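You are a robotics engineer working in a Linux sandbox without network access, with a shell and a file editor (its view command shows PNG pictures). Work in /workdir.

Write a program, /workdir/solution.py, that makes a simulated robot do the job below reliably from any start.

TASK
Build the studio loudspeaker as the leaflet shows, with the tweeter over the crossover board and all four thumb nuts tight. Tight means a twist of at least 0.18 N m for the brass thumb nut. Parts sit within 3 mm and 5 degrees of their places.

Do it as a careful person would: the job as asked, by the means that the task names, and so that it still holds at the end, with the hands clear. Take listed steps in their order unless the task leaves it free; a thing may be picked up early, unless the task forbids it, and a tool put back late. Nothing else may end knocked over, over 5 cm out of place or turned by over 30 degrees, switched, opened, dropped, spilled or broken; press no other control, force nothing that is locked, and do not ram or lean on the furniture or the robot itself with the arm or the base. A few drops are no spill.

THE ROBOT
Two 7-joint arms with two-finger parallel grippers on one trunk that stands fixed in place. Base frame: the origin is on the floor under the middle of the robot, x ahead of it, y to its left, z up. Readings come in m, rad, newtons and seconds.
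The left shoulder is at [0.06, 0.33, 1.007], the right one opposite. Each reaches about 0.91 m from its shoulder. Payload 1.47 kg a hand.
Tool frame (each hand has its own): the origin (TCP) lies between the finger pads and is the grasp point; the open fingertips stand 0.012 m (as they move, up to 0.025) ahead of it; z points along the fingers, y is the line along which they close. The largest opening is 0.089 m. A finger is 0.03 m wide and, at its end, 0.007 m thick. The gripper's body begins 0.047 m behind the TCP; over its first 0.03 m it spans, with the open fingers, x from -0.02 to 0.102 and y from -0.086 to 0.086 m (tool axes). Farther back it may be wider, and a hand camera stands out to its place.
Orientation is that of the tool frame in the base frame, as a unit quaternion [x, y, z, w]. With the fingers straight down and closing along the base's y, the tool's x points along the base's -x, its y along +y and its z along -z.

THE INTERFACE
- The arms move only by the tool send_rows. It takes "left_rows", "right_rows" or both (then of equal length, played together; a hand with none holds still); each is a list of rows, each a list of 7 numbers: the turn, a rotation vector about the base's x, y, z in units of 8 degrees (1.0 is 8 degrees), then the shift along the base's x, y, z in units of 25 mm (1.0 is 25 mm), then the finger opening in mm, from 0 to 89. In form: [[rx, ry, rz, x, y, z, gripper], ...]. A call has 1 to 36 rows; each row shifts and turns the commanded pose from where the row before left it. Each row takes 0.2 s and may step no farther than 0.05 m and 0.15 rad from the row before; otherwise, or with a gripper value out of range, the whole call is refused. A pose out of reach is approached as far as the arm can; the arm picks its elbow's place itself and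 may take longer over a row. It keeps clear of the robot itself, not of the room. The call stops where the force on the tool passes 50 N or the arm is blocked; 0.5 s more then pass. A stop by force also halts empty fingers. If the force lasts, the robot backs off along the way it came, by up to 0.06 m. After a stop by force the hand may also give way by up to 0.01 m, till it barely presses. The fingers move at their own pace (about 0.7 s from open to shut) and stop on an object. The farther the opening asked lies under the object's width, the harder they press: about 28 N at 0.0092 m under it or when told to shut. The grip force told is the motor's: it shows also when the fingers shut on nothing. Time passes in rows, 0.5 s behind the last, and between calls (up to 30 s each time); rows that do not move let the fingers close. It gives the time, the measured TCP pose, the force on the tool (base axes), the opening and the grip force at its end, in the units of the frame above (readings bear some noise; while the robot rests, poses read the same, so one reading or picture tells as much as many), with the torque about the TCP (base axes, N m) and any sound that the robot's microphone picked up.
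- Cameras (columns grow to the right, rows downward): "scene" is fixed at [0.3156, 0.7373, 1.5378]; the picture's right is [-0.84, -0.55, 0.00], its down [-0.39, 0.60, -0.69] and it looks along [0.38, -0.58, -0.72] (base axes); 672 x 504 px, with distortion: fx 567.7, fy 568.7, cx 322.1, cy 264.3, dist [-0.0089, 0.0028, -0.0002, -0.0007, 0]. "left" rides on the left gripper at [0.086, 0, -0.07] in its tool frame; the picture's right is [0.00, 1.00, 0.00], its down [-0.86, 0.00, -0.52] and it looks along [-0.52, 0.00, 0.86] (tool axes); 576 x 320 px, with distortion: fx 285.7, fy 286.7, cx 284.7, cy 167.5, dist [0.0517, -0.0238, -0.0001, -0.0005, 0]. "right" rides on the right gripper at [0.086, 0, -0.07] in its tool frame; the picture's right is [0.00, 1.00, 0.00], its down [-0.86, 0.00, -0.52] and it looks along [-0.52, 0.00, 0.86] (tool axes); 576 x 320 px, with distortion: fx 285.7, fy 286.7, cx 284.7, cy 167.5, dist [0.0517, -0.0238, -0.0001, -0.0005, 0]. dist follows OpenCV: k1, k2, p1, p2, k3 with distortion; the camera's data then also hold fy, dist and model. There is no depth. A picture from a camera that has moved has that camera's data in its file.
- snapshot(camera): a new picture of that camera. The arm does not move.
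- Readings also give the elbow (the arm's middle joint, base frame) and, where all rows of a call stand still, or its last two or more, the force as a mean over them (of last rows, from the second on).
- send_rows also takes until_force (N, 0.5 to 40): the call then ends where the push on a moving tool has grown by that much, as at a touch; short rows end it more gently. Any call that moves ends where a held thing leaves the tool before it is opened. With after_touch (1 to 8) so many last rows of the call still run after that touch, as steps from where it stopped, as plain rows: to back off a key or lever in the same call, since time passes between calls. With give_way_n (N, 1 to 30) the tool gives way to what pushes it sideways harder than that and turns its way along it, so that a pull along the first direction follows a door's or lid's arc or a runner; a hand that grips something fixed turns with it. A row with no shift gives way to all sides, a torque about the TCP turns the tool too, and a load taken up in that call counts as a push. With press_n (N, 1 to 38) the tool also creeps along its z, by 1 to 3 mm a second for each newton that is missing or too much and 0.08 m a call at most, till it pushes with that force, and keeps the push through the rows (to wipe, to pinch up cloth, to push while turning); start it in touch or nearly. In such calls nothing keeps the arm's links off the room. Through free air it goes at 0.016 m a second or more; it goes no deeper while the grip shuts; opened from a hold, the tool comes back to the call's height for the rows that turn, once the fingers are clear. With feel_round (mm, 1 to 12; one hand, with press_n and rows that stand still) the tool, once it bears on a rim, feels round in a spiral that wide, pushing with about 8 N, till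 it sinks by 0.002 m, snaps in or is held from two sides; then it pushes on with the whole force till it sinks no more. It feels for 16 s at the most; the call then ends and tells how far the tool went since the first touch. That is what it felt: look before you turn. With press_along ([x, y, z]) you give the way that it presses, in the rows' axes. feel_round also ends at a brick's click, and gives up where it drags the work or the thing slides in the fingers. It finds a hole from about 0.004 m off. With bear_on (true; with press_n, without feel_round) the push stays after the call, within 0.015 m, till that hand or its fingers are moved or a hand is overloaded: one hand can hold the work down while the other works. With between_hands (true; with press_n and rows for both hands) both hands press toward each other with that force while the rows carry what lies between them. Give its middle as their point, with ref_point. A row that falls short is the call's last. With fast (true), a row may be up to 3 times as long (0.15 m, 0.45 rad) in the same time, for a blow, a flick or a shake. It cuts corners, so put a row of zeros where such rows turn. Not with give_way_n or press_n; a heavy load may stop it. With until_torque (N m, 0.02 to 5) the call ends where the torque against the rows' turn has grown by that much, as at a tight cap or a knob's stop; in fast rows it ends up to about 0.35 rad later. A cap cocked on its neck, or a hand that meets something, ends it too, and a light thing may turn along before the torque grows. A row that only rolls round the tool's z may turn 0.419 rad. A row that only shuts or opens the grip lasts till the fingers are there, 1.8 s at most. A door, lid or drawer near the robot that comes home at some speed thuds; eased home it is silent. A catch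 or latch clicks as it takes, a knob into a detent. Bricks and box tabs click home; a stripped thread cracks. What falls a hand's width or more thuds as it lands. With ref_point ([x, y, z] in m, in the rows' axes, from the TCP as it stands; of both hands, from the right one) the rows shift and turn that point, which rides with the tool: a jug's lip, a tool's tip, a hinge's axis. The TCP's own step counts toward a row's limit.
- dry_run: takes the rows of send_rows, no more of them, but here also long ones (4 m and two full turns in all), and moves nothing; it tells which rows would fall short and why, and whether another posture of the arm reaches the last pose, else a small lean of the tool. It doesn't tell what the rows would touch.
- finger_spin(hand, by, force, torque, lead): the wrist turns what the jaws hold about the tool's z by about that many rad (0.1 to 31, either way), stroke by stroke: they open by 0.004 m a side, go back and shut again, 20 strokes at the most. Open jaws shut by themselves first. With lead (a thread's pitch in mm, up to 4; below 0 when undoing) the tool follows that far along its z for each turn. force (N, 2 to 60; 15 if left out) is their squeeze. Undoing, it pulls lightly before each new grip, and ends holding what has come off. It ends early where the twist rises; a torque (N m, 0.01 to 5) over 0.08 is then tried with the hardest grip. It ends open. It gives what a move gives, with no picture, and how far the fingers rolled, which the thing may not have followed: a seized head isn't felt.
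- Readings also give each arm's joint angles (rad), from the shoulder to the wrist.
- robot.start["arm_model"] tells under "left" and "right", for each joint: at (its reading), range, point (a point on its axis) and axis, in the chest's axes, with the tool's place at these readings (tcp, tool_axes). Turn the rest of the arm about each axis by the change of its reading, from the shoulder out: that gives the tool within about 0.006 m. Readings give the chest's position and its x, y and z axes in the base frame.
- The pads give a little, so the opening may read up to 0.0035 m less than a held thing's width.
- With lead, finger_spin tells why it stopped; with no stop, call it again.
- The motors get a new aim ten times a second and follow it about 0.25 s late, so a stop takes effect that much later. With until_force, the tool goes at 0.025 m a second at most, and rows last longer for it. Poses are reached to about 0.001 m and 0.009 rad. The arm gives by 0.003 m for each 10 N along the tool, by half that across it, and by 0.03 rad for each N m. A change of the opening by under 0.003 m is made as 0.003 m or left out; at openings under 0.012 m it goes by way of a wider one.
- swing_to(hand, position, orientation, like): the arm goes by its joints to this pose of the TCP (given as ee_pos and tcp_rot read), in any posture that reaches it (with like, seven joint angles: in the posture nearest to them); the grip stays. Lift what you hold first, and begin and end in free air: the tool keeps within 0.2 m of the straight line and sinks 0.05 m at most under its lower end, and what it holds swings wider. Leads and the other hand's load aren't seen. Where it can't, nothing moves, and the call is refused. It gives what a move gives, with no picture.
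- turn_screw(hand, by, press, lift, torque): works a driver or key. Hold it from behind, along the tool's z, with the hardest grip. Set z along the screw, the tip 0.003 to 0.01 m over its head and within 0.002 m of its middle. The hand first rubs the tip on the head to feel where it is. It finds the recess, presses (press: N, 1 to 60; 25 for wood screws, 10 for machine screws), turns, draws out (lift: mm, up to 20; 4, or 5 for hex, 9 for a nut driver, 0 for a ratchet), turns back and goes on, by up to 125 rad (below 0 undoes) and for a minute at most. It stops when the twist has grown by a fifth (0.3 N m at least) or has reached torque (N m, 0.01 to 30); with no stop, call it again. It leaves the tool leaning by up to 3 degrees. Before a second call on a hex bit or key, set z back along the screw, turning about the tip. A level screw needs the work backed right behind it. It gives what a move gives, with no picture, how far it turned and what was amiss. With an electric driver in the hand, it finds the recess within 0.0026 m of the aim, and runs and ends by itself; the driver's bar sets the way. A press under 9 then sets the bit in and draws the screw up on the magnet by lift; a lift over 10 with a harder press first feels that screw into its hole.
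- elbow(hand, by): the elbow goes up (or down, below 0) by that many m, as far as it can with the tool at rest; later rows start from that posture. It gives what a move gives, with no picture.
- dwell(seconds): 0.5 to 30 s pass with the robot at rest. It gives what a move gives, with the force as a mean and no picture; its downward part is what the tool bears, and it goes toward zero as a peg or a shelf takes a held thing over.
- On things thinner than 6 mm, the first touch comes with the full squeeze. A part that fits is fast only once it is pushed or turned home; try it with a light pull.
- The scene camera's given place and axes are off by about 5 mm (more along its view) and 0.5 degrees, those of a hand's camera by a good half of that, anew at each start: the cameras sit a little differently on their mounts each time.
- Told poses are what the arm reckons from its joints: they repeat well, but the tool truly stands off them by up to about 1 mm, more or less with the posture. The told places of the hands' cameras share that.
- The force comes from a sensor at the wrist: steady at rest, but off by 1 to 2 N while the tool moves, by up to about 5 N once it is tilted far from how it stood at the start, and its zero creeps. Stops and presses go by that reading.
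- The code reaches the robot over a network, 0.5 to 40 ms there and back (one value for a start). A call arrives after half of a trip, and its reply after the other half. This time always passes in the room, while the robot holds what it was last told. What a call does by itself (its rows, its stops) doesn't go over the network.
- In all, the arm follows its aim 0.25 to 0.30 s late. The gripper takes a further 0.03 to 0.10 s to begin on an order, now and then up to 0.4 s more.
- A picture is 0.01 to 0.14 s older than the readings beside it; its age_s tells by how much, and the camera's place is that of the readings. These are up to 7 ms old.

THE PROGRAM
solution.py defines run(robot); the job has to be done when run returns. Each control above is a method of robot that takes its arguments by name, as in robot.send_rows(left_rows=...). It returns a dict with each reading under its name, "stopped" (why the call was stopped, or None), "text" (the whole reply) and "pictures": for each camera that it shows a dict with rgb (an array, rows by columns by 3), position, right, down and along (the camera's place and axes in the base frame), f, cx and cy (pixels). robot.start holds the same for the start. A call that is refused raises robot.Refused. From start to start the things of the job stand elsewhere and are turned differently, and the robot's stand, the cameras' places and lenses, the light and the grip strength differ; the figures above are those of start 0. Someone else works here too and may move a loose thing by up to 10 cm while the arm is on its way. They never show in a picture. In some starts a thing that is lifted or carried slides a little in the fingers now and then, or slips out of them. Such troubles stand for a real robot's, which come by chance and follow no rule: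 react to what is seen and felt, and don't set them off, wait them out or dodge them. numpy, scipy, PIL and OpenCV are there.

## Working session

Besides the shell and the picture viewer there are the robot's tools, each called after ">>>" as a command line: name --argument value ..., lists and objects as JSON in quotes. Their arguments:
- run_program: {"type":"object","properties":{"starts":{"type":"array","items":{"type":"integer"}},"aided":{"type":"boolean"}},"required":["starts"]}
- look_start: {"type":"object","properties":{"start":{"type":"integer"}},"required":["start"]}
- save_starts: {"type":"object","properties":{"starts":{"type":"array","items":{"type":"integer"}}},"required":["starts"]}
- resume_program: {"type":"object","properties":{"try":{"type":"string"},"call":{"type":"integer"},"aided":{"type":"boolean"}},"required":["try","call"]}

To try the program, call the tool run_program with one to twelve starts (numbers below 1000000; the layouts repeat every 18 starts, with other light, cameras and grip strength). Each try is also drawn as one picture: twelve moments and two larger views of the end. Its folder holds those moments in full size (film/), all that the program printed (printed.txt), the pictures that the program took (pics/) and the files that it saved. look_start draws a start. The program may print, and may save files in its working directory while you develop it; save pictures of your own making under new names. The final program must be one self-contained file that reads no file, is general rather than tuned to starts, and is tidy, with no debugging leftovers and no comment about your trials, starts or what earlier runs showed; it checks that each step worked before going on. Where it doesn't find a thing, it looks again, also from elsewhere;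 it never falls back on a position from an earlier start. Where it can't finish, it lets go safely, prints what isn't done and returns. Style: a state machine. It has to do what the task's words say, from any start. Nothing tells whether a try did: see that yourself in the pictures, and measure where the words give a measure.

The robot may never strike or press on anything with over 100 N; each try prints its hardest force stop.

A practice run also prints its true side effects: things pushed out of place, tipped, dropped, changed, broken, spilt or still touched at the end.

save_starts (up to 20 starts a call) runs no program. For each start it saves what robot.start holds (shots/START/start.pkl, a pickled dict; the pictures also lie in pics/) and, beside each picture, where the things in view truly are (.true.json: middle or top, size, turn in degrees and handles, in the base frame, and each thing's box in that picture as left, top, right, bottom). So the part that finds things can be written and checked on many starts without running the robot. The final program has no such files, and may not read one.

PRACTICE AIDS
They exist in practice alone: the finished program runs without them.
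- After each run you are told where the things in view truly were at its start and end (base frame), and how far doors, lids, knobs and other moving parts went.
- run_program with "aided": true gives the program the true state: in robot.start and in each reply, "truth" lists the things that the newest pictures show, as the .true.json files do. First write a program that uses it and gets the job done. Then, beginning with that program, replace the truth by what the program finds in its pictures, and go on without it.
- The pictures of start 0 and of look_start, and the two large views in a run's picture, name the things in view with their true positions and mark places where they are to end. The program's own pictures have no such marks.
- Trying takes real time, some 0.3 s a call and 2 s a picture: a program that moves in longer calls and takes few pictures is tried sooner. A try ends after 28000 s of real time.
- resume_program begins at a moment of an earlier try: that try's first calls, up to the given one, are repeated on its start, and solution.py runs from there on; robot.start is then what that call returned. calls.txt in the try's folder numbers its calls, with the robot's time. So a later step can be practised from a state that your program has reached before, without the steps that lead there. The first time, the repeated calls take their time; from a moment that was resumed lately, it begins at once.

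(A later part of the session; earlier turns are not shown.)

```bash
cd /workdir && sed -n 660,1270p solution.py
```

```text
def soft(value, edge, width):
    return np.clip(0.5 + (value - edge) / (2 * width), 0, 1)


def unhidden(eye, points, bodies, grow=-0.3 * MM):
    """Which points can be seen from `eye` past these bodies."""
    clear = np.ones(len(points), bool)
    for pose, solids in bodies:
        ends = pose.local(eye), pose.local(points)
        for solid in solids:
            enter, leave = solid.crossing(*ends, grow)
            clear &= (enter >= leave) | (enter > 1) | (leave < 0)
    return clear


class Picture:
    """A picture of a hand's camera, with the hand's pose at that moment."""

    def __init__(self, data, hand):
        self.data, self.hand = data, hand
        self.tool, self.fingers = hand.pose, (hand.pose, hand_solids(hand.opening)[:12])
        axes = np.column_stack([data["right"], data["down"], data["along"]])
        self.told = Pose(np.array(data["position"], float), Rotation.from_matrix(axes).as_matrix())
        rgb = np.asarray(data["rgb"], np.float32)
        self.size = np.array(rgb.shape[1::-1])
        self.tones = cv2.GaussianBlur((rgb + 0.35 * np.median(rgb) + 5) ** GAMMA, (0, 0), 0.6)
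        self.smooth = np.log(cv2.GaussianBlur(rgb, (0, 0), 0.9) + 1.5)
        self.glare = soft(cv2.dilate(rgb[..., :2].min(-1), np.ones((2, 2))), 240, 8)
        self.colours = None
        self.load = []           # the body of what the hand holds, where it hides other things
        self.free = 1 - self.shade([self.fingers], 4)

    @property
    def camera(self):
        error = self.hand.mount_error
        return self.told @ Pose(error[:3], turn(error[3:]))

    def project(self, points):
        data, local = self.data, self.camera.local(points)
        depth = np.maximum(local[..., 2], 1e-3)
        x, y = np.clip(local[..., 0] / depth, -1.6, 1.6), np.clip(local[..., 1] / depth, -1.2, 1.2)
        k1, k2, p1, p2, k3 = data["dist"]
        r2 = x * x + y * y
        radial = 1 + r2 * (k1 + r2 * (k2 + r2 * k3))
        return np.stack([data["f"] * (x * radial + 2 * p1 * x * y + p2 * (r2 + 2 * x * x)) + data["cx"],
                         data["fy"] * (y * radial + p1 * (r2 + 2 * y * y) + 2 * p2 * x * y) + data["cy"]], -1)

    def shade(self, bodies, grow):
        """The pixels that these bodies cover, grown by so many."""
        mask = np.zeros(self.size[::-1], np.float32)
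        for pose, solids in bodies:
            for solid in solids:
                pixels = self.project(pose.apply(solid.rims()[:, :3]))
                cv2.fillConvexPoly(mask, cv2.convexHull(pixels.round().astype(np.int32)), 1)
        return cv2.dilate(mask, np.ones((2 * grow + 1, 2 * grow + 1)))

    def frames(self, points, border):
        pixels = self.project(points)
        return ((pixels > border) & (pixels < self.size - 1 - border)).all(-1)

    def shows(self, points, screens=()):
        """Which points lie in the picture, hidden neither by the fingers nor by the bodies in `screens`."""
        seen = self.frames(points, 4)
        seen[seen] = (unhidden(self.camera.p, points[seen], [*screens, *self.load])
                      & unhidden(self.camera.p, points[seen], [self.fingers], 1.2 * MM))
        return seen

    def colour(self, name):
        """How much each pixel belongs to a colour class, judged against the green of the kit board."""
        if self.colours is None:
            light = self.smooth.mean(-1)
            red, blue = self.smooth[..., 0] - self.smooth[..., 1], self.smooth[..., 2] - self.smooth[..., 1]
            green = (red < -0.12) & (red > -0.7) & (blue < 0.06) & (red + blue < -0.22)
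            if green.mean() > 0.03:
                self.hand.balance = (np.median(red[green]) - BOARD_GREEN[0], np.median(blue[green]) - BOARD_GREEN[1],
                                     np.percentile(light[green], 65))
            red, blue, light = (a - float(b) for a, b in zip((red, blue, light), self.hand.balance))
            warm, brass = soft(red, 0.04, 0.08), soft(-blue, 0.75, 0.12)
            steel = soft(blue, 0.0, 0.06) * soft(red, -0.4, 0.08) * soft(-red, -0.08, 0.06)
            self.colours = {
                "board": soft(-red, 0.24, 0.06) * soft(red, -0.65, 0.1) * soft(-blue, 0.03, 0.06),
                "circuit": soft(-red, 0.68, 0.12),
                "brass": brass * soft(red, -0.1, 0.1) * soft(-red, -0.45, 0.1),
                "wood": warm * soft(-blue, 0.18, 0.08) * (1 - brass),
                "white": soft(-np.hypot(red + 0.09, blue + 0.02), -0.14, 0.05) * soft(light, 0.33, 0.12),
                "steel": np.maximum(steel * soft(-light, -0.5, 0.1), soft(-light, 1.7, 0.2) * soft(blue, -0.2, 0.1)),
                "grey": soft(-np.hypot(red + blue + 0.1, 0.5 * (red - blue - 0.02)), -0.11, 0.025),
                "pale": soft(light, -0.45, 0.1) * soft(blue, -0.3, 0.1),
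                "tan": soft(-np.hypot(red - 0.18, blue + 0.45), -0.08, 0.03) * soft(light, -0.4, 0.2),
                "copper": soft(red, 0.5, 0.06)}
        return self.colours[name]

    def evidence(self, kind, lookalikes, board):
        """For each pixel 1 if it has a colour of this sort of thing, -1 if not, and 0 where that tells nothing."""
        share = np.max([self.colour(name) for name in kind.colours], 0)
        doubtful = np.maximum(self.shade(lookalikes, 1), self.colour("pale") * (1 - self.shade(board, 0)))
        return self.free * (2 * share - 1) * (1 - doubtful * (share > 0.2)) * (1 - self.glare * (share < 0.5))

    def edges(self, kind, pose, screens):
        """The edge samples of a thing that this picture should show, in the thing's frame."""
        eye = pose.local(self.camera.p)
        samples = [np.zeros((0, 6)), *kind.marks]
        outlined = kind.solids if kind.outline is None else kind.outline
        if outlined:
            outline = np.vstack([edge for solid in outlined for edge in (solid.rims(), solid.flanks(eye))])
            for solid in outlined:
                enter, leave = solid.crossing(eye, outline[:, :3], -0.15 * MM)
                outline = outline[enter >= leave]
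            samples.append(outline)
        samples = np.vstack(samples)
        samples = samples[unhidden(eye, samples[:, :3], [(UPRIGHT, kind.solids)])]
        if eye[2] > kind.height + 0.6 * norm(eye[:2]):
            sunk = np.vstack([np.zeros((0, 6)), *kind.sunk_marks])
            raised = [solid for solid in kind.solids if solid.side_distance(sunk).min(initial=1) > 0]
            samples = np.vstack([samples, sunk[unhidden(eye, sunk[:, :3], [(UPRIGHT, raised)])]])
        for wall in kind.walls:      # a wall that faces the camera shows its lower edge too
            sight = eye - wall[:, :3]
            facing = np.cross(sight, wall[:, 3:])[:, 2] / norm(sight[:, :2])
            samples = np.vstack([samples, wall, wall[facing > 0.35] * (1, 1, 0, 1, 1, 1)])
        return samples[self.shows(pose.apply(samples[:, :3]), screens)]

    def find_edges(self, points, tangents, span):
        """Looks across each expected edge for the real one: its pixel, its normal and whether there is one."""
        pixels = self.project(points)
        along = self.project(points + 1e-4 * tangents) - pixels
        along /= norm(along)[:, None] + 1e-12
        across = along[:, ::-1] * (1, -1)
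        offsets = np.arange(-span - 1, span + 1.01, 0.5)
        profile = 0
        for aside in (-1, 0, 1):
            at = ((pixels + aside * along)[:, None] + offsets[:, None] * across[:, None]).astype(np.float32)
            profile = profile + cv2.remap(self.tones, at[..., 0], at[..., 1], cv2.INTER_CUBIC,
                                          borderMode=cv2.BORDER_REPLICATE).clip(1)
        step, offsets = profile[:, 2:] - profile[:, :-2], offsets[1:-1]
        slope = norm(step / profile.mean(1, keepdims=True))
        contrast = norm(step / (GAMMA * profile[:, 1:-1]))[:, 1:-1]
        contrast *= (slope[:, 1:-1] >= slope[:, :-2]) & (slope[:, 1:-1] >= slope[:, 2:])
        rows, best = np.arange(len(pixels)), np.argmax(contrast * np.exp(-(offsets[1:-1] / span) ** 2), 1)
        before, top, after = (slope[rows, best + k] for k in range(3))
        offset = offsets[best + 1] + 0.25 * np.clip((before - after) / np.minimum(before - 2 * top + after, -1e-9), -1, 1)
        found = contrast[rows, best] > np.maximum(EDGE_STRENGTH, 0.2 * contrast.max(1))
        return pixels + offset[:, None] * across, across, found


class Window:
    """A picture's evidence for a sort of thing round a point, laid on a plane that faces the camera."""
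    HALF = 40

    def __init__(self, picture, evidence, kind, point, ground, screens):
        sight, size = point - picture.camera.p, norm(kind.rims - kind.centre).max()
        self.kind, self.ground, self.cell = kind, ground, size / 18 / norm(sight)
        self.eye = Pose(picture.camera.p, Rotation.align_vectors([sight], [UP])[0].as_matrix())
        steps = np.arange(-self.HALF, self.HALF + 1) * self.cell
        points = self.eye.apply(np.dstack(np.meshgrid(steps, steps, [1.0])) * (norm(sight) - size))
        self.evidence = cv2.remap(evidence, picture.project(points).astype(np.float32), None, cv2.INTER_LINEAR)
        self.evidence *= unhidden(self.eye.p, points.reshape(-1, 3), screens).reshape(points.shape[:2])

    def cells(self, points):
        local = self.eye.local(points)
        return (local[..., :2] / local[..., 2:] / self.cell + self.HALF).astype(np.float32)

    def stencil(self, pose):
        """Weights for the evidence: above zero within the thing's silhouette, below zero round it."""
        def covered(points):
            visible = np.maximum(pose.apply(points), (-np.inf, -np.inf, self.ground))
            corners = (16 * cv2.convexHull(self.cells(visible))).round().astype(np.int32)
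            return cv2.fillConvexPoly(np.zeros(self.evidence.shape, np.uint8), corners, 1, shift=4)

        inside = np.max([covered(hull) for hull in self.kind.hulls], 0)
        for hole in self.kind.walls[1:]:
            inside &= ~(covered(hole[:, :3]) & covered(hole[:, :3] * (1, 1, 0)))
        inside = cv2.GaussianBlur(inside.astype(np.float32), (0, 0), 0.7)
        near = cv2.dilate(inside, cv2.getStructuringElement(cv2.MORPH_ELLIPSE, (11, 11)))
        return 2 * inside - near


def likeness(windows, pose):
    """How well the thing's silhouette at this pose agrees with what is seen, 1 at best."""
    products = [window.stencil(pose) * np.stack([window.evidence, np.ones_like(window.evidence)]) for window in windows]
    seen, whole = np.abs(products).sum((0, 2, 3))
    return np.sum(products, (0, 2, 3))[0] / (0.85 * seen + 0.15 * whole + 1e-6)


FIXED = 1e-5
ON_A_SURFACE = np.array([0.02, 0.02, FIXED, FIXED, FIXED, 0.3])
ON_THE_BOARD = np.array([0.01, 0.01, 0.6 * MM, FIXED, FIXED, 0.1])


@dataclass
class Fit:
    pose: Pose
    quality: float       # the share of the expected edges that were found in place
    worst: float         # the same in the picture that agrees least
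    count: int           # how many edge samples should have been in view


def fit_edges(kind, pose, pictures, freedom=ON_A_SURFACE, axes=np.eye(3), screens=(), spans=(7, 5, 3, 2, 2),
              calibrate=False):
    """Moves a thing's model onto its edges in the pictures.

    `freedom` tells how far it may be off, along and about `axes`. With `calibrate`, the error
    of the camera's mount is solved for as well.
    """
    hand = pictures[0].hand
    scale = np.r_[freedom, [0.003] * 3, [0.006] * 3] if calibrate else np.asarray(freedom, float)
    pivot = pose @ UPRIGHT.shifted(kind.middle)

    def moved(x):
        change = x * scale
        if calibrate:
            hand.mount_error = change[6:]
        return pivot.nudged(np.r_[axes @ change[:3], axes @ change[3:6]]) @ pivot.inverse() @ pose

    def misses(x):
        now = moved(x)
        return np.concatenate([((picture.project(now.apply(points)) - pixels) * across).sum(1)
                               for picture, points, pixels, across in matches])

    x = np.zeros(len(scale))
    if calibrate:
        x[6:] = hand.mount_error / scale[6:]
    for span in spans:
        now, matches, counts = moved(x), [], []
        for picture in pictures:
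            samples = picture.edges(kind, now, screens)
            if len(samples):
                counts.append(len(samples))
                pixels, across, found = picture.find_edges(now.apply(samples[:, :3]), samples[:, 3:] @ now.R.T, span)
                matches.append((picture, samples[found, :3], pixels[found], across[found]))
        if sum(len(match[1]) for match in matches) < 8:
            return Fit(pose, 0.0, 0.0, sum(counts))
        for _ in range(4):
            miss = misses(x)
            slopes = np.stack([(misses(x + 1e-4 * unit) - miss) / 1e-4 for unit in np.eye(len(x))], 1)
            weighted = slopes.T / (1 + (miss / (0.25 * span)) ** 2) / kind.blur ** 2
            x = x - np.linalg.solve(weighted @ slopes + np.eye(len(x)), weighted @ miss + x)
    now = moved(x)
    if not kind.symmetry:
        now = now @ Pose.flat(0, 0, 0, -turn_vector(pose.R.T @ now.R)[2])
    agreeing = np.split(np.abs(misses(x)) < 0.8, np.cumsum([len(match[1]) for match in matches])[:-1])
    hits, counts = np.array([part.sum() for part in agreeing]), np.array(counts)
    return Fit(now, hits.sum() / counts.sum(), (hits / counts)[counts >= min(20, counts.max())].min(), counts.sum())


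def refit(thing, pictures, screens):
    """The best of several fits round where a thing was last seen, since one alone can settle on a neighbouring edge."""
    starts = [(thing.pose, (4, 3, 2, 2)), (thing.pose, (10, 7, 5, 3, 2)),
              *((thing.pose.shifted(thing.pose.R @ level(way) * 5 * MM), (6, 4, 3, 2)) for way in np.arange(4) * np.pi / 2)]
    fits = (fit_edges(thing.kind, pose, pictures, ON_THE_BOARD, screens=screens, spans=spans) for pose, spans in starts)
    return max(fits, key=lambda fit: fit.quality - 10 * norm(fit.pose.p - thing.pose.p))


class Overhead:
    """Pictures laid onto level planes over a stretch of the bench, to find things by their colours."""
    CELL = 5 * MM

    def __init__(self, pictures, centre, reach):
        self.pictures = pictures
        self.grid = np.stack(np.meshgrid(*[np.arange(c - r, c + r, self.CELL) for c, r in zip(centre, reach)],
                                         indexing="ij"), -1)

    def views(self, colour, z):
        """For each picture: how much each cell has the colour, and how well the picture shows the cell."""
        points = np.dstack([self.grid, np.full(self.grid.shape[:2], z)])
        for picture in self.pictures:
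            at, sight = picture.project(points).astype(np.float32), picture.camera.p - points
            share, free = (cv2.remap(image, at, None, cv2.INTER_LINEAR)
                           for image in (picture.colour(colour), picture.free))
            yield share, free * (sight[..., 2] / norm(sight)).astype(np.float32) ** 6

    def plane(self, colour, z):
        shares, weights = map(np.array, zip(*self.views(colour, z)))
< truncated lines 274-333 >
...board."""
        return [part for part in self.loose if part.kind not in PLATES]

    @property
    def fallen_in(self):
        """The loose parts that lie in the cabinet or on it."""
        return [part for part in self.movable if self.cabinet.covers(part.middle)]

    @property
    def missing(self):
        """The things that have to be looked for, the big ones first."""
        lost = [thing for thing in (self.cabinet, *self.loose) if not thing.pose or thing.look_at is not None]
        return sorted(lost, key=lambda thing: -thing.kind.radius)

    @property
    def due(self):
        """The parts whose turn it is."""
        return [part for part in self.loose if part.kind is self.loose[0].kind]

    @property
    def uppermost(self):
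        return next((part for part in map(self.part, PLATES[::-1]) if part.seat), self.cabinet)

    def seats(self, kind):
        """The free places of this sort of part, in the cabinet's frame."""
        taken = [part.seat for part in self.parts]
        return [seat for seat in (NUT_SEATS if kind is NUT else [kind.seat]) if seat not in taken]

    def put_cabinet(self, pose):
        self.cabinet.pose = Pose.flat(*pose.p, pose.yaw)
        for part in self.parts:
            if part.seat:
                part.pose = self.cabinet.pose @ part.seat

    def seat(self, part, seat):
        part.seat, part.pose, part.gap = seat, self.cabinet.pose @ seat, THREAD_LENGTH * (part.kind is NUT)

    def seat_taken(self, kind, pose, loosely=False):
        """The free place in which a part of this sort sits at this pose, or in which it hangs loosely, if any."""
        most_height, most_tilt = (17 * MM, 12 * DEG) if loosely or kind is NUT else (2.5 * MM, (1.2 if kind in PLATES else 3) * DEG)
        for seat in self.seats(kind):
            off = (self.cabinet.pose @ seat).inverse() @ pose
            if (norm(off.p[:2]) < 3.5 * MM and -3 * MM < off.p[2] < most_height and off.tilt < most_tilt
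                    and not (kind.symmetry and abs(wrap(off.yaw, kind.symmetry)) > 5 * DEG)):
                return seat
        return None

    def imagined(self, thing, pose, cabinet_pose, when_due=True):
        """A copy of the bench and of a part in it, with both put elsewhere and, if asked, the earlier steps done."""
        other, index = Bench(), self.parts.index(thing)
        other.board, other.parts = self.board, [replace(part) for part in self.parts]
        for part in other.parts[:LEAFLET_ORDER.index(thing.kind) * when_due]:
            part.seat = part.kind.seat
        other.put_cabinet(cabinet_pose)
        other.parts[index].pose = pose
        return other, other.parts[index]

    def things(self, *ignore):
        return [thing for thing in (self.cabinet, *self.parts) if thing.pose and thing not in ignore]

    def bodies(self, *ignore):
        """All that stands up from the board."""
        return [(self.board.pose, KIT_BOARD.solids[1:]), *self.screens(*ignore)]

    def screens(self, *ignore):
        """The things that can hide others in a picture."""
        return [thing.body() for thing in self.things(*ignore)]

    def room(self, points, radii, *ignore):
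        """How far these balls keep from everything, up to what is enough. They may come nearer to the board."""
        over = min((solid.distance(self.board.pose.local(points)) - radii).min() for solid in (TABLE, KIT_BOARD.solids[0]))
        least = min(ENOUGH_ROOM, 6 * (over - 1.2 * MM))
        for pose, solids in self.bodies(*ignore):
            local = pose.local(points)
            size = max(np.hypot(abs(s.x) + s.hx, abs(s.y) + s.hy) + s.r for s in solids) + ENOUGH_ROOM
            near = (local[:, 2] - radii < max(s.z1 for s in solids) + ENOUGH_ROOM) & (norm(local[:, :2]) - radii < size)
            if near.any():
                least = min(least, *((solid.distance(local[near]) - radii[near]).min() for solid in solids))
        return least

    def rise_needed(self, points, radii, *ignore):
        """How far these balls have to be raised to have enough room over all that is under them."""
        rise = self.board.pose.p[2] - (points[:, 2] - radii).min()
        for pose, solids in self.bodies(*ignore):
            local = pose.local(points)
            for solid in solids:
                over = solid.side_distance(local) < radii + ENOUGH_ROOM
                rise = (solid.z1 - local[:, 2] + radii)[over].max(initial=rise)
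        return rise + ENOUGH_ROOM

    def floor(self, point):
        """The height of the board, or of the table beside it, under a point."""
        on_board = KIT_BOARD.solids[0].side_distance(self.board.pose.local(point)) < 0
        return self.board.pose.p[2] + (0 if on_board else TABLE.z1)

    def top(self, point):
        """The height of the uppermost thing under a point."""
        tops = [pose.p[2] + solid.z1 for pose, solids in self.bodies() for solid in solids
                if solid.side_distance(pose.local(point)) < 0]
        return max([self.floor(point), *tops])

    def surface(self, points, *ignore):
        """The height of what a part would lie on there: the table, the board, the cabinet's floor or a plate."""
        height = np.full(points.shape[:-1], self.board.pose.p[2] + TABLE.z1)
        for thing in (self.board, *self.things(*ignore)):
            if thing.kind in (KIT_BOARD, CABINET, *PLATES) and thing.pose.tilt < 5 * DEG:
                slab = thing.kind.solids[0]
                over = slab.side_distance(thing.pose.local(points)) < 4 * MM
                height[over] = np.maximum(height[over], thing.pose.p[2] + slab.z1)
        return height

    @property
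    def safe_height(self):
        """A height over everything on the bench. A plate that leans on the cabinet may stand higher than that."""
        top = self.board.pose.p[2] + CABINET.height
        plates = [plate.pose.apply(plate.kind.hulls[0])[:, 2].max() if plate.pose else top + 0.07 for plate in map(self.part, PLATES)]
        return max(top, *plates) + 0.019

    def find_cabinet(self, pictures):
        """Finds the cabinet by the uppermost of what is built. Returns whether it did."""
        board, top, screens = self.board.pose, self.uppermost, [part.body() for part in self.loose if part.pose]
        seat = top.seat or UPRIGHT
        for score, guess in Overhead(pictures, board.p, (0.27, 0.5)).candidates(top.kind, board.p[2] + seat.p[2]):
            near = sorted(pictures, key=lambda picture: norm((picture.camera.p - guess.p)[:2]))[:3]
            fit = fit_edges(top.kind, guess, near, screens=screens)
            if score * fit.quality > LEAST_CONFIDENCE:
                ways = turned(top.kind, fit.pose @ seat.inverse())
                if self.cabinet.pose:
                    self.put_cabinet(min(ways, key=lambda pose: abs(wrap(pose.yaw - self.cabinet.pose.yaw))))
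                else:
                    self.put_cabinet(max(ways, key=lambda pose: fit_edges(
                        BLOCK_BAY, pose, near[:1], [0.5 * MM] * 2 + [FIXED] * 4, spans=(3, 2, 2)).quality))
                self.cabinet.look_at = None
                return True
        return False


# --------------------------------------------------------------- finding a part

LYING = np.array([3 * MM, 3 * MM, FIXED, FIXED, FIXED, 0.15])
RAISED = np.array([3 * MM, 3 * MM, 3 * MM, FIXED, FIXED, 0.15])
LEANING = np.array([3 * MM, 3 * MM, 3 * MM, 0.15, 0.15, 0.15])
IN_ITS_SEAT = np.array([3 * MM, 3 * MM, 2 * MM, 0.03, 0.03, 0.05])
SURE, LIKELY, POSSIBLE = 0.62, 0.45, 0.3


@dataclass
class Sighting:
    pose: Pose
    likeness: float
    confidence: float


class Finder:
    """Finds a part in pictures by its colours, its silhouette and its edges, however it lies."""

    def __init__(self, bench, thing, pictures):
        self.bench, self.thing, self.kind, self.pictures = bench, thing, thing.kind, pictures
        self.screens = bench.screens(thing)
        lookalikes = [other.body() for other in bench.things(thing) if set(other.kind.colours) & set(self.kind.colours)]
        board = [(bench.board.pose, KIT_BOARD.solids[:1]), *bench.screens()]
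        self.evidence = {picture: picture.evidence(self.kind, lookalikes, board) for picture in pictures}

    def suspects(self, centre, reach, heights):
        """Points at which the pictures agree on a blob of the part's colours and size, the clearest first."""
        kind, peaks = self.kind, []
        grid = np.dstack(np.meshgrid(*[np.arange(c - r, c + r, kind.radius / 5) for c, r in zip(centre, reach)], [0.0]))
        ground = self.bench.surface(grid, self.thing) + min(kind.height, kind.radius) / 2
        for height in heights:
            points, votes = grid + (ground + height)[..., None] * UP, []
            for picture, evidence in self.evidence.items():
                vote = cv2.remap(evidence, picture.project(points).astype(np.float32), None, cv2.INTER_LINEAR)
                vote[vote != 0] *= unhidden(picture.camera.p, points[vote != 0], self.screens)
                votes.append(vote)
            share = np.maximum(votes, 0).sum(0) / (np.abs(votes).sum(0) + 0.3)
            blob = cv2.GaussianBlur(share, (0, 0), 2.5) - cv2.GaussianBlur(share, (0, 0), 7)
            top = (blob == cv2.dilate(blob, np.ones((7, 7)))) & (blob > 0.1)
            peaks += zip(blob[top], points[top])
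        chosen = []
        for _, point in sorted(peaks, key=lambda peak: -peak[0]):
            if all(norm(point - other) > kind.radius for other in chosen):
                chosen.append(point)
        return chosen

    def windows(self, point):
        near = sorted((picture for picture in self.pictures if picture.frames(point, -10)),
                      key=lambda picture: norm(picture.camera.p - point))[:4]
        ground = self.bench.surface(point + self.kind.rims * (1, 1, 0), self.thing).min()
        return {picture: Window(picture, self.evidence[picture], self.kind, point, ground, self.screens) for picture in near}

    def guesses(self, windows, point, turns, lying):
        """For each turn the pose near the point at which the silhouette agrees best, the best first."""
        kind, found = self.kind, []
        steps = np.linspace(-0.7, 0.7, 19) * norm(kind.rims - kind.centre).max()
        centres = point + np.stack(np.meshgrid(steps, steps, [0.0] if lying else steps), -1).reshape(19, -1, 3)
        ground = self.bench.surface(centres, self.thing)
        cells = [window.cells(centres) for window in windows]
        over_holes = self.bench.part(BAFFLE).seat and self.bench.cabinet.covers(point) and kind not in PLATES
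        for R in turns:
            least = ground - ((kind.rims - kind.centre) @ R[2]).min()
            if lying:
                centres[..., 2] = least
                cells = [window.cells(centres) for window in windows]
            pose, score, weight = Pose(point - R @ kind.centre, R), 0, 0
            for window, at in zip(windows, cells):
                stencil = window.stencil(pose)
                agreement = cv2.filter2D(window.evidence, -1, stencil, borderType=cv2.BORDER_CONSTANT)
                score, weight = score + cv2.remap(agreement, at, None, cv2.INTER_LINEAR), weight + np.abs(stencil).sum()
            score = score / weight * (centres[..., 2] > least - (0.8 * kind.height if over_holes else 4 * MM))
            found.append((score.max(), pose.shifted(centres.reshape(-1, 3)[score.argmax()] - point)))
        distinct = []
        for _, pose in sorted(found, key=lambda entry: -entry[0]):
            axes = [2, 0] if kind.symmetry else [2]
            if all((pose.R * other.R).sum(0)[axes].min() < np.cos(40 * DEG) for other in distinct):
                distinct.append(pose)
        return distinct

    def sighting(self, point, may_lean):
        """The likeliest pose of the part near a point."""
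        kind, windows, found = self.kind, self.windows(point), []
        pictures, windows = list(windows), list(windows.values())
        if not windows:
            return None
        ways = [(self.guesses(windows, point, kind.rests(tilt), True)[:3], LYING, 0) for tilt in kind.tilts]
        if may_lean:     # the less plain ways to lie have a small handicap
            ways += [(self.guesses(windows, point, kind.rests(tilt), False)[:2], RAISED, 0.025) for tilt in kind.tilts]
            ways.append((self.guesses(windows, point, kind.leanings, False)[:5], LEANING, 0.065))
        seats = [self.bench.cabinet.pose @ seat for seat in self.bench.seats(kind)]
        ways.append(([seat for seat in seats if norm((seat.p - point)[:2]) < kind.radius], IN_ITS_SEAT, 0))
        for guesses, freedom, handicap in ways:
            for guess in guesses:
                fit = fit_edges(kind, guess, pictures, kind.blur * freedom, screens=self.screens, spans=(7, 7, 5, 3, 2, 2))
                alike = likeness(windows, fit.pose)
                found.append(Sighting(fit.pose, alike, alike * np.sqrt(fit.quality) - handicap))
        return max(found, key=lambda sighting: sighting.confidence, default=None)

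    def find(self, centre, reach, may_lean):
        """The likeliest pose of the part in a stretch of the bench."""
        best = None
        for point in self.suspects(centre, reach, (0, 0.04, 0.08) if may_lean else (0,))[:5]:
            for _ in range(2):
                sighting = self.sighting(point, may_lean)
                if not sighting or sighting.likeness < 0.4:
                    break
                if not best or sighting.confidence > best.confidence:
                    best = sighting
                point, before = sighting.pose.apply(self.kind.centre), point
                if norm(point - before) < 0.3 * self.kind.radius:
                    break
            if best and best.confidence > SURE:
                break
        return best


def search_bench(bench, pictures):
    """Looks all over the bench for what is missing. What is not plainly there is marked for a closer look."""
    if bench.cabinet in bench.missing and not bench.find_cabinet(pictures):
        return
    for part in bench.missing:
        sighting = Finder(bench, part, pictures).find(bench.board.pose.p + (0.03, 0, 0), (0.25, 0.58), part.kind in PLATES)
        if sighting and sighting.confidence > LIKELY and sighting.pose.tilt < 5 * DEG and not bench.cabinet.covers(sighting.pose.p):
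            part.pose = sighting.pose
        elif sighting and sighting.confidence > POSSIBLE:
            part.look_at = sighting.pose.apply(part.kind.centre)
            if part.kind is NUT:
                return       # the next nut would be found in the same place


# ------------------------------------------------------------------ planning

HEADINGS = np.arange(0, 360, 15) * DEG
LEANS = np.array([0, 8, -8, 16, -16, 24, -24, 28, 32, -32, 36, 40, 48, 58]) * DEG     # the extremes are a right angle apart
LEAST_ROOM, GOOD_ROOM = 1.5 * MM, 5 * MM
MOST_EASE = GOOD_ROOM + 0.15 * ENOUGH_ROOM
RELEASE_PLAY, OVER_THE_FLOOR = 7 * MM, 2.5 * MM
MOST_RELAYS = 8


@dataclass
```

```bash
cd /workdir && sed -n 1270,1720p solution.py
```

```text
@dataclass
class Move:
    """One hand takes a thing and brings it somewhere."""
    hand: Hand
    thing: Thing
    grip: Grip
    grasp: Pose                  # the tool in the thing's frame
    lean: float
    ease: float = 0.0
    target: Pose = None
    seat: Pose = None            # set if the target is a place in the cabinet
    route: tuple = ()            # the poses that the cabinet is slid through
    held: bool = False

    @property
    def slant(self):
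        """The thing's tilt when the fingers point straight down."""
        return np.arccos(np.clip(-self.grasp.R[2, 2], -1, 1))


def under_pad(lean):
    """How far the corners of a leaning finger reach below the middle of its pad."""
    return max(PAD_DEPTH * np.cos(lean) + 10 * MM * abs(np.sin(lean)), FINGER_HALF_WIDTH * MM * abs(np.sin(lean)))


def grasps(bench, thing, grip, lean):
    """Tool poses in the thing's frame, with the fingers closing about level and leaning by `lean`."""
    axes = thing.pose @ grip.pose
    any_heading = HEADINGS if abs(axes.R[2, 2]) > np.cos(8 * DEG) else bearing(axes.R[2]) + LENGTHWAYS
    for heading in grip.headings or any_heading:
        across = axes.R @ level(heading + np.pi / 2)
        facing = bearing(across) - np.pi / 2
        R = turn(np.arcsin(np.clip(across[2], -1, 1)) * level(facing)) @ attitude(facing, lean, facing)
        slant = np.arccos(np.clip(-R[:, 2] @ axes.R[:, 2], -1, 1))
        rise = max(under_pad(slant) - grip.ledge, 0)
        if abs(across[2]) < 0.6 and rise < 6.5 * MM and (slant < np.pi / 2 or np.isinf(grip.ledge)):
            pad = axes.p + rise * axes.R[:, 2]
            if lean > 20 * DEG and bench.floor(pad - 0.025 * level(facing)) > bench.floor(pad):
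                pad += 7 * MM * R[:, 0]      # the fingers pass over the board's edge
            pad[2] = max(pad[2], bench.floor(pad) + OVER_THE_FLOOR + under_pad(lean))
            grasp = thing.pose.inverse() @ Pose(pad - (tip_ahead(grip.width) - PAD_DEPTH) * R[:, 2], R)
            corners = grasp.apply([(x, 0, tip_ahead(grip.width)) for x in (-10 * MM, 10 * MM)])
            if thing.kind not in PLATES or corners[:, 2].max() < thing.kind.height - 2.5 * MM:
                yield grasp      # in a round hole a finger bears on both its corners


def pinches(thing):
    """Makeshift grips from above, for a part that lies so that none of its own can be had."""
    skin, centre = thing.pose.apply(thing.kind.skin), thing.pose.apply(thing.kind.centre)
    lengthways = bearing(min(thing.pose.R.T[:2], key=lambda axis: abs(axis[2])))
    for heading, along in product(lengthways + HEADINGS[:12], np.arange(-3, 4) * thing.kind.radius / 4):
        axes = Pose.flat(*(centre + along * level(heading)), heading)
        x, y, z = axes.local(skin).T
        for depth in (9 * MM, 18 * MM):
            tips = z[np.abs(x) < 7 * MM].max(initial=-1) - depth
            between = y[(z > tips) & (np.abs(x) < FINGER_HALF_WIDTH * MM + 0.6 * (z - tips))]
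            on_pads = y[(z > tips + 3 * MM) & (np.abs(x) < 7 * MM)]
            if on_pads.size and max(np.ptp(between) - 4 * MM, 0.013) < np.ptp(on_pads) < 0.075:
                pose = thing.pose.inverse() @ axes @ Pose.flat(0, (between.max() + between.min()) / 2, tips + PAD_DEPTH)
                yield Grip(np.ptp(between), pose, tuple(LENGTHWAYS), play=0.009, drawback=0.1 * abs(along) - 0.3 * depth)


def overhangs(thing, tool, opening):
    """Whether a tilted part is itself in the way of fingers that come down to this pose."""
    swept = tool.local(thing.pose.apply(thing.kind.rims) - np.arange(0, 0.08, 4 * MM)[:, None, None] * way_out(tool))
    return thing.pose.tilt > 45 * DEG and any(
        (solid.distance(swept)[swept[..., 2] > solid.z0] < 0).any() for solid in hand_solids(opening)[:6])


def approach(move):
    """From which way, and from how far, the fingers come in so that they pass on both sides of what they take."""
    thing, tool = move.thing, move.thing.pose @ move.grasp
    if thing.kind in PLATES:
        up = thing.pose.R[:, 2]
    else:
        up = -tool.R[:, 2] if overhangs(thing, tool, move.grip.width + move.grip.play) else way_out(tool)
    rims = CABINET.solids[1].rims()[:, :3] if thing.kind is CABINET else thing.kind.rims
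    return up, (thing.pose.apply(rims) @ up).max() + 0.012 - (tool.apply(hand_skin(move.grip.width)) @ up).min()


def nut_grip(hand, pose):
    """The tool's pose for turning a nut, with the wrist in the middle of its range."""
    return Pose(pose.apply(NUT.middle) + UP * (tip_ahead(NUT.grips[0].width) - PAD_DEPTH),
                attitude(bearing(pose.p - hand.shoulder)))


def lowest(move, pose):
    """The height of the lowest point of the fingers and the held thing, with that at `pose`."""
    return min((pose @ move.grasp).apply(hand_skin(move.grip.width))[:, 2].min(), pose.apply(move.thing.kind.rims)[:, 2].min())


def lifted(bench, move, pose):
    """The tool's pose over `pose` at which the thing and the fingers pass over everything."""
    return (pose @ move.grasp).raised(max(bench.safe_height - lowest(move, pose), 0.02))


def detour(bench, move, start, end):
    """The tool's pose halfway, such that the held thing passes little over other things, least of all near the edge."""
    hand, held = move.hand, move.grasp.inverse()
    direct = hand.path(start, end, 0.005, 0.03)
    halfway, steps = direct[(len(direct) - 1) // 2], np.arange(-8, 9) * 0.025 * (move.thing.kind not in PLATES)
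    shifts = np.array(list(product(steps, steps, [0.0])))
    shares = np.linspace(0, 1, 20)[:, None, None]
    turning, costs = (halfway @ held).p + shifts, 0.1 * norm(shifts)
    for tip in ((start @ held).p, (end @ held).p):
        points = tip + shares * (turning - tip)
        on_board = bench.board.pose.local(points)
        free = -KIT_BOARD.solids[0].side_distance(on_board)
        for pose, solids in bench.screens(move.thing):
            free = np.min([free, *(solid.side_distance(pose.local(points)) for solid in solids)], 0)
        near_the_edge = np.clip(1 - (on_board[..., 0] + KIT_BOARD.solids[0].hx) / 0.15, 0, 1)
        harm = np.clip(1 - (free - 0.6 * move.thing.kind.radius) / 0.02, 0, 1) * (5 + 50 * near_the_edge ** 2)
        harm += 15 * (free < -0.018) * (move.thing.kind is NUT)      # it is small enough to get lost in the cabinet
        costs += norm(turning - tip) * (1 + harm).mean(0)
    options = (halfway.shifted(shift) for shift in shifts[np.argsort(costs)[:40]])
    return next((tool for tool in options if hand.spare_reach(tool.at_height(bench.safe_height + 0.04)) > 0.01), halfway)


def low_way(bench, move, target):
    """Tool poses that carry the held thing to the target no higher than what lies on the way demands."""
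    hand, start, end = move.hand, move.hand.aim, target.at_height(move.hand.aim.p[2])
    halfway = detour(bench, move, start, end)
    way = hand.path(start, halfway, 0.015, 0.1) + hand.path(halfway, end, 0.015, 0.1)
    way, needed = [start, *map(hand.nearest, way[:-1]), way[-1]], []
    for tool in way:
        points, radii = hand.hull(tool, move.grip.width)
        load = (tool @ move.grasp.inverse()).apply(move.thing.kind.rims)
        needed.append(tool.p[2] + bench.rise_needed(np.vstack([points, load]), np.r_[radii, 0 * load[:, 0]], move.thing))
    needed[0], needed[-1] = max(needed[0], start.p[2]), max(needed[-1], target.p[2])
    hill = np.minimum(np.maximum.accumulate(needed), np.maximum.accumulate(needed[::-1])[::-1])
    rows_apart = np.abs(np.arange(len(way))[:, None] - np.arange(len(way)))
    heights = (hill - 0.018 * np.maximum(rows_apart - 1, 0)).max(1)
    return [tool.at_height(z) for tool, z in zip(way, heights)]


def viewpoints(bench, hand, point, count, distance):
    """Tool poses, over everything, from which the hand's camera sees a point from sides as different as may be."""
    options = []
    for heading, lean in product(HEADINGS[::2], (0, CAMERA_TILT, 50 * DEG)):
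        R = attitude(heading, lean, bearing(point - hand.shoulder))
        sight, tool = R @ (-np.sin(CAMERA_TILT), 0, np.cos(CAMERA_TILT)), Pose(point - R @ CAMERA_MOUNT, R)
        if sight[2] < -0.72:
            too_low = bench.safe_height - tool.apply(hand_skin(WIDE_OPEN))[:, 2].min()
            tool = tool.shifted(-sight * max(too_low / -sight[2], distance))
            in_sight = unhidden(tool.apply(CAMERA_MOUNT), point[None], [bench.cabinet.body()])[0]
            if in_sight and hand.spare_reach(tool) > 0 and bench.board.pose.local(tool.p)[0] < 0.17:
                options.append((sight, tool))
    chosen = sorted(options, key=lambda option: option[0][2])[:1]
    while 0 < len(chosen) < min(count, len(options)):
        chosen.append(max(options, key=lambda option: min(norm(option[0] - sight) for sight, _ in chosen)))
    return sorted((tool for _, tool in chosen), key=hand.roll)


def room_at(bench, move, pose, play):
    """The least of the arm's spare reach and the hand's clearance, holding the thing at this pose."""
    hand, tool = move.hand, pose @ move.grasp
    reach = hand.spare_reach(tool)
    if reach > -LAST_STRETCH:
        reach = min(reach, hand.spare_reach(lifted(bench, move, pose)))
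    reach = LEAST_ROOM + 0.4 * (reach + LAST_STRETCH)
    if reach < LEAST_ROOM:
        return reach
    if move.grip.headings and (move.thing is bench.cabinet or move.seat and pose is not move.thing.pose):
        return min(reach, ENOUGH_ROOM)      # these have but one grip, and it suits their places
    room = min(reach, bench.room(*hand.hull(tool, move.grip.width + play), move.thing))
    if room > LEAST_ROOM and move.thing.kind in OBLONG and not move.seat and pose is not move.thing.pose:
        outline = pose.raised(6 * MM).apply(move.thing.kind.rims)
        return min(room, bench.room(outline, np.full(len(outline), 3 * MM), move.thing))
    return room


def ease_at(bench, move, pose, play):
    """How well a hold at this pose suits: roomy, upright, with the wrist unwound and the thing in the camera's view."""
    room, tool = room_at(bench, move, pose, play), pose @ move.grasp
    if room < LEAST_ROOM:
        return -np.inf
    eye, points = (bench.cabinet.pose.local(p) for p in (tool.raised(0.03).apply(CAMERA_MOUNT), pose.p[None]))
    enter, leave = CABINET_BULK.crossing(eye, points, 5 * MM)
    hidden = enter[0] < min(leave[0], 1) and not bench.cabinet.covers(pose.p)
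    return (min(room, GOOD_ROOM) + 0.15 * room - 7 * MM * norm(split_attitude(tool.R)[1])
            - 0.5 * MM * move.hand.roll(tool) ** 2 - 2.5 * MM * hidden)


def pick_ups(bench, hands, thing, grips, leans):
    """The ways to take a thing, the easiest first."""
    found = []
    for grip, lean, hand in product(grips, leans, hands):
        moves = [Move(hand, thing, grip, grasp, lean) for grasp in grasps(bench, thing, grip, lean)]
        for move in moves:
            failures = sum(norm(turn_vector(R.T @ thing.pose.R @ move.grasp.R)) < 20 * DEG for R in thing.failed)
            handicap = 4 * MM * failures if failures < 3 else np.inf
            move.ease = ease_at(bench, move, thing.pose, grip.play) - grip.drawback - handicap
        moves = sorted((move for move in moves if move.ease > -np.inf), key=lambda move: -move.ease)
        found += moves if thing.kind.symmetry or thing.pose.tilt > 8 * DEG else moves[:1]
    return sorted(found, key=lambda move: -move.ease)


def can_pick(hands, bench, thing, room):
    return any(room_at(bench, Move(hand, thing, grip, grasp, lean), thing.pose, grip.play) > room
               for lean, grip, hand in product(LEANS, thing.kind.grips, hands) for grasp in grasps(bench, thing, grip, lean))


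def best_move(bench, picks, targets):
    """The easiest way to go from one of the pick-ups to one of its targets."""
    best, least = None, -np.inf
    for pick in picks:
        for target in targets(pick) if pick.ease + MOST_EASE > least else ():
            ease = pick.ease + ease_at(bench, pick, target, RELEASE_PLAY)
            if ease > least:
                best, least = replace(pick, target=target, ease=ease), ease
    return best


def plan_fitting(bench, hands, thing):
    """A move straight into the cabinet."""
    most = thing.kind.most_slant * DEG
    leans = LEANS[np.abs(np.abs(LEANS) - thing.pose.tilt) < most]
    picks = [pick for pick in pick_ups(bench, hands, thing, thing.kind.grips[:1], leans) if pick.slant < most]
    moves = (best_move(bench, [replace(pick, seat=seat) for pick in picks],
                       lambda pick: turned(thing.kind, bench.cabinet.pose @ seat)) for seat in bench.seats(thing.kind))
    return first(moves)


def stood_on(move, spot, R):
    pose = move.thing.kind.stood(R).shifted(spot)
    finger = (pose @ move.grasp).apply(hand_skin(move.grip.width))[:, 2].min()
    return pose.raised(np.clip(spot[2] + OVER_THE_FLOOR - finger, 0, 4 * MM))


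def standings(move, spot, tilt):
    """The poses in which the held thing can be stood on a spot at this tilt."""
    kind, across = move.thing.kind, move.grasp.R[:, 1]
    if abs(across[2]) > 0.7:
        ups = [level(bearing(-move.grasp.R[:, 2]))] * (tilt == 90)
    else:
        ups = [np.cos(tilt * DEG) * UP + np.sin(tilt * DEG) * level(bearing(across) + side) for side in CROSSWAYS]
    for up in ups[:2 if tilt % 180 else 1]:
        R = Rotation.align_vectors([UP, (0, 1, 0)], [up, across], [1e6, 1])[0].as_matrix()
        heading, lean = split_attitude(R @ move.grasp.R)
        if LEANS.min() - 4 * DEG < lean @ level(heading - np.pi / 2) < LEANS.max() + 4 * DEG:
            for yaw in HEADINGS:
                yield stood_on(move, spot, turn(yaw * UP) @ R)


def tippings(move, spot, tilt):
    """The poses in which the held thing, to fall upright when let go, is stood on a spot at this tilt at most."""
    R = FINGERS_DOWN @ move.grasp.R.T
    R = turn(max(move.slant - tilt * DEG, 0) * unit(np.cross(R[:, 2], UP))) @ R
    return [stood_on(move, spot, turn(yaw * UP) @ R) for yaw in HEADINGS]


def free_spots(bench, thing, keep_clear=()):
    """Spots on the board with room for a thing, the roomiest and nearest first."""
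    board, size = bench.board.pose, thing.kind.radius
    grid = np.stack(np.meshgrid(np.arange(-0.155, 0.13, 0.015), np.arange(-0.42, 0.43, 0.015), [0.0]), -1).reshape(-1, 3)
    spots = board.apply(grid)
    room = np.minimum(-3 * KIT_BOARD.solids[0].side_distance(grid) - 1.5 * size, 0.06 + size)
    for bodies, slack in ((bench.bodies(thing), 0.35 * size * (thing.kind in OBLONG)), (keep_clear, 0)):
        for pose, solid in ((pose, solid) for pose, solids in bodies for solid in solids):
            room = np.minimum(room, solid.side_distance(pose.local(spots)) - 0.25 * solid.z1 + slack)
    room -= size
    merit = room - 0.05 * norm(spots - thing.middle) - 0.05 * np.abs(spots[:, 1]) - 0.3 * np.maximum(grid[:, 0], 0)
    chosen = []
    for index in np.argsort(-merit):
        if room[index] > 5 * MM and all(norm(spots[index] - spot) > 0.04 for spot in chosen):
            chosen.append(spots[index])
    return chosen[:10]


def plan_relay(bench, hands, thing, keep_clear=(), cabinet_pose=None):
    """A move to a free spot from which a part can go on: upright, or as much nearer to it as one grip allows."""
    if thing.relays >= MOST_RELAYS:
        return None
    picks, second_best = pick_ups(bench, hands, thing, thing.kind.grips, LEANS), None
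    if thing.rails:
        return best_move(bench, picks, lambda pick: [thing.rails])
    for tilt in (tilt for tilt in thing.kind.tilts if tilt < thing.pose.tilt / DEG + 35):
        for spot in free_spots(bench, thing, keep_clear):
            move = best_move(bench, picks, lambda pick: standings(pick, spot, tilt))
            if move and can_go_on(hands, *bench.imagined(thing, move.target, cabinet_pose or bench.cabinet.pose)):
                return move
            if keep_clear or thing in bench.fallen_in or tilt < thing.pose.tilt / DEG - 20:
                second_best = second_best or move
    return second_best


def plan_pinch(bench, hands, thing, keep_clear=()):
    """A move to a free spot with any grip that can be had."""
    if thing.relays >= MOST_RELAYS or thing.rails:
        return None
    picks = (pick_ups(bench, hands, thing, thing.kind.grips, LEANS)
             + pick_ups(bench, hands, thing, pinches(thing), LEANS[np.abs(LEANS) < 33 * DEG]))
    second_best = None
    for tilt, spot in product((0, 45, 92, 105), free_spots(bench, thing, keep_clear)[:5]):
        fit_for_it = [pick for pick in picks if pick.slant < tilt * DEG + LEANS.max()]
        move = best_move(bench, fit_for_it[:16], lambda pick: tippings(pick, spot, tilt))
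        fallen = move and Pose.flat(*spot, move.target.yaw)
        if move and (tilt > 45 or can_go_on(hands, *bench.imagined(thing, fallen, bench.cabinet.pose))):
            return move
        second_best = second_best or (keep_clear or thing in bench.fallen_in) and move
    return second_best or None


def plan_nudge(bench, hands, thing):
    """A hand, its pose with the fingertips beside a hemmed-in part, and the push that gives the part most room."""
    skin, rims = thing.pose.apply(thing.kind.skin), thing.pose.apply(thing.kind.rims)
    around = [(pose, solid) for pose, solids in bench.bodies(thing) for solid in solids
              if pose.p[2] + solid.z1 > rims[:, 2].min() + 6 * MM]

    def crowding(shift):
        inland = -KIT_BOARD.solids[0].side_distance(bench.board.pose.local(rims + shift))
        gaps = np.array([inland - 0.02, *(solid.side_distance(pose.local(rims + shift)) for pose, solid in around)])
        return (np.maximum(1 - gaps / 0.02, 0) ** 2).mean(1).sum()

    def room(hand, tool, shift):
        return min(min(hand.spare_reach(pose), bench.room(*hand.hull(pose, NEARLY_SHUT), thing))
                   for pose in (tool, tool.shifted(shift / 2), tool.shifted(shift)))

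    shifts = [length * level(heading) for length in (0.015, 0.03, 0.06) for heading in HEADINGS]
    for shift in sorted(shifts, key=lambda shift: crowding(shift / 2) + crowding(shift))[:30]:
        axes = Pose.flat(*thing.pose.apply(thing.kind.centre), bearing(shift))
        x, y, z = axes.local(skin).T
        height = max(z[np.abs(y) < 0.01].max() - 0.012, z.min() + 0.005)
        tips = axes.apply((x[(np.abs(y) < 0.016) & (z > height)].min() - 0.019, 0, height))
        attitudes = [attitude(bearing(shift) + heading, lean) for heading in HEADINGS[::6] for lean in (0, 0.3)]
        best = max(((hand, Pose(tips - tip_ahead(NEARLY_SHUT) * R[:, 2], R), shift + 0.007 * unit(shift))
                    for hand in hands for R in attitudes), key=lambda option: room(*option))
        if room(*best) > LEAST_ROOM:
            return best
    return None


def can_go_on(hands, bench, thing):
    if thing.pose.tilt < 8 * DEG:
        return plan_fitting(bench, hands, thing)
    spot = np.r_[thing.middle[:2], bench.floor(thing.middle)]
    tilts = [tilt for tilt in thing.kind.tilts if tilt < thing.pose.tilt / DEG - 20]
    return best_move(bench, pick_ups(bench, hands, thing, thing.kind.grips, LEANS),
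                     lambda pick: (pose for tilt in tilts for pose in standings(pick, spot, tilt)))


def plan_unblocking(bench, hands, thing):
    """Takes a neighbour away from a part that the hands can't get at."""
    keep_clear = [(Pose.flat(*thing.middle), (drum(100, 0, 0),))]
    neighbours = sorted((part for part in bench.movable if part is not thing), key=lambda part: norm(part.middle - thing.middle))
    return first(plan_relay(bench, hands, part, keep_clear) for part in neighbours
                 if norm(part.middle - thing.middle) < 0.09 + part.kind.radius)


def stud_reach(hands, cabinet_pose):
    """The spare reach at the worst of the studs, for the hand that is better placed there."""
    over = [cabinet_pose.apply(seat.p) + 0.055 * UP for seat in NUT_SEATS]
    return min(max(hand.spare_reach(Pose(point, FINGERS_DOWN)) for hand in hands) for point in over)


def sweep(route):
    """The cabinet's poses, closely spaced, along a route."""
    return [Pose(a.p + share * (b.p - a.p), b.R) for a, b in zip(route, route[1:])
            for share in np.linspace(0, 1, 2 + int(norm(b.p - a.p) / 0.015))]


def gap(body, poses):
    """How near the cabinet comes to a body while it passes through these poses."""
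    pose, solids = body
    rim = pose.apply(np.vstack([solid.rims()[::2, :3] for solid in solids]))
    return min(CABINET_BULK.side_distance(at.local(rim)).min() for at in poses)


def plan_slide(bench, hands):
    """Finds where the cabinet should stand, so that every stud and every loose part can be reached.

    Returns the route there and the parts that lie in the way, or None if it stands well as it is.
    """
    start, board = bench.cabinet.pose, bench.board.pose
    fixed = [(board, KIT_BOARD.solids[1:]), *(bench.part(kind).body() for kind in PLATES)]
    outside = [part for part in bench.movable if not bench.cabinet.covers(part.middle)]
    far = [part for part in outside if part.middle[0] > start.p[0]]
    near = [part for part in outside if part not in far]

    def frees_far_parts(pose, room):
        return all(can_pick(hands, *bench.imagined(part, part.pose, pose, when_due=False), room) for part in far)

    if stud_reach(hands, start) > 0 and frees_far_parts(start, LEAST_ROOM):
        return None
    options, here = [], board.local(start.p)
    least_gap = min(5 * MM, *(gap(body, [start]) for body in fixed)) - 1e-6
    for x, y in product(np.arange(-0.095, 0.06, 0.008), np.arange(-0.16, 0.161, 0.008)):
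        end = Pose.flat(*board.apply((x, y, 0))[:2], start.p[2], start.yaw)
        reach = stud_reach(hands, end)
        if reach < 4 * MM or min(gap(body, [end]) for body in fixed) < 5 * MM:
            continue
        for aside in (y, here[1], np.clip(y, -0.035, 0.035)):
            route = [start, *(Pose(np.r_[board.apply((u, aside, 0))[:2], start.p[2]], start.R) for u in (here[0], x)), end]
            poses = sweep(route)
            if min(gap(body, poses) for body in fixed) > least_gap:
                in_way = [part for part in near if gap(part.body(), poses) < 6 * MM or gap(part.body(), [end]) < 18 * MM]
                options.append((0.03 * len(in_way) + 0.3 * norm(end.p - start.p) - min(reach, 0.02), route, in_way))
                break
    options.sort(key=lambda option: option[0])
    tried = []
    for _, route, in_way in options:
        if all(norm(route[-1].p - place) > 0.015 for place in tried):
            if frees_far_parts(route[-1], 3 * MM):
                break
            tried.append(route[-1].p)
    else:
        if not options or stud_reach(hands, start) > 0:
            return None
        _, route, in_way = options[0]
    close = [part for part in near if part not in in_way and part.relays < 2 and gap(part.body(), route[-1:]) < 0.06]
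    return route, in_way + [part for part in close if not can_go_on(hands, *bench.imagined(part, part.pose, route[-1]))]


def plan_room(bench, hands):
    """The next move toward bringing the cabinet to where it should stand."""
    slide = not bench.part(BAFFLE).seat and bench.cabinet.relays < 3 and plan_slide(bench, hands)
    if not slide:
        return None
    route, in_way = slide
    if not in_way:
        picks = pick_ups(bench, hands, bench.cabinet, CABINET.grips, [0])
        return best_move(bench, [replace(pick, route=route) for pick in picks], lambda pick: route[-1:])
    keep_clear = [(pose, (CABINET_BULK,)) for pose in sweep(route)]
    goes_in_first = any(part.kind in (BLOCK, CROSSOVER) for part in in_way)
    return (goes_in_first and plan_fitting(bench, hands, bench.due[0])
            or first(plan_relay(bench, hands, part, keep_clear, route[-1]) for part in in_way)
            or first(plan_unblocking(bench, hands, part) or plan_pinch(bench, hands, part, keep_clear) for part in in_way))


def plan_next(bench, hands):
    """The next move: the leaflet's steps in their order, with room made for them where it lacks."""
    cabinet, due, fallen_in = bench.cabinet, bench.due, bench.fallen_in
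    out_of_reach = (part for part in bench.movable if part.middle[0] > cabinet.pose.p[0] + 0.07
                    and not can_go_on(hands, *bench.imagined(part, part.pose, cabinet.pose)))
    fittings = filter(None, (plan_fitting(bench, hands, part) for part in due))
    rescue = first(part in due and plan_fitting(bench, hands, part) or plan_relay(bench, hands, part)
                   or plan_pinch(bench, hands, part) for part in fallen_in)
    if rescue or fallen_in and due[0].kind in PLATES:
        return rescue
    resorts = (plan_unblocking, plan_pinch)[::-1 if due[0].pose.tilt > 8 * DEG else 1]
    return (plan_room(bench, hands)
            or first(plan_relay(bench, hands, part) for part in out_of_reach)
            or max(fittings, key=lambda move: move.ease, default=None)
            or first(plan(bench, hands, part) for plan in (plan_relay, *resorts) for part in due))


# ------------------------------------------------------------- the state machine

class State(Enum):
    SURVEY = auto()
    SEARCH = auto()
```

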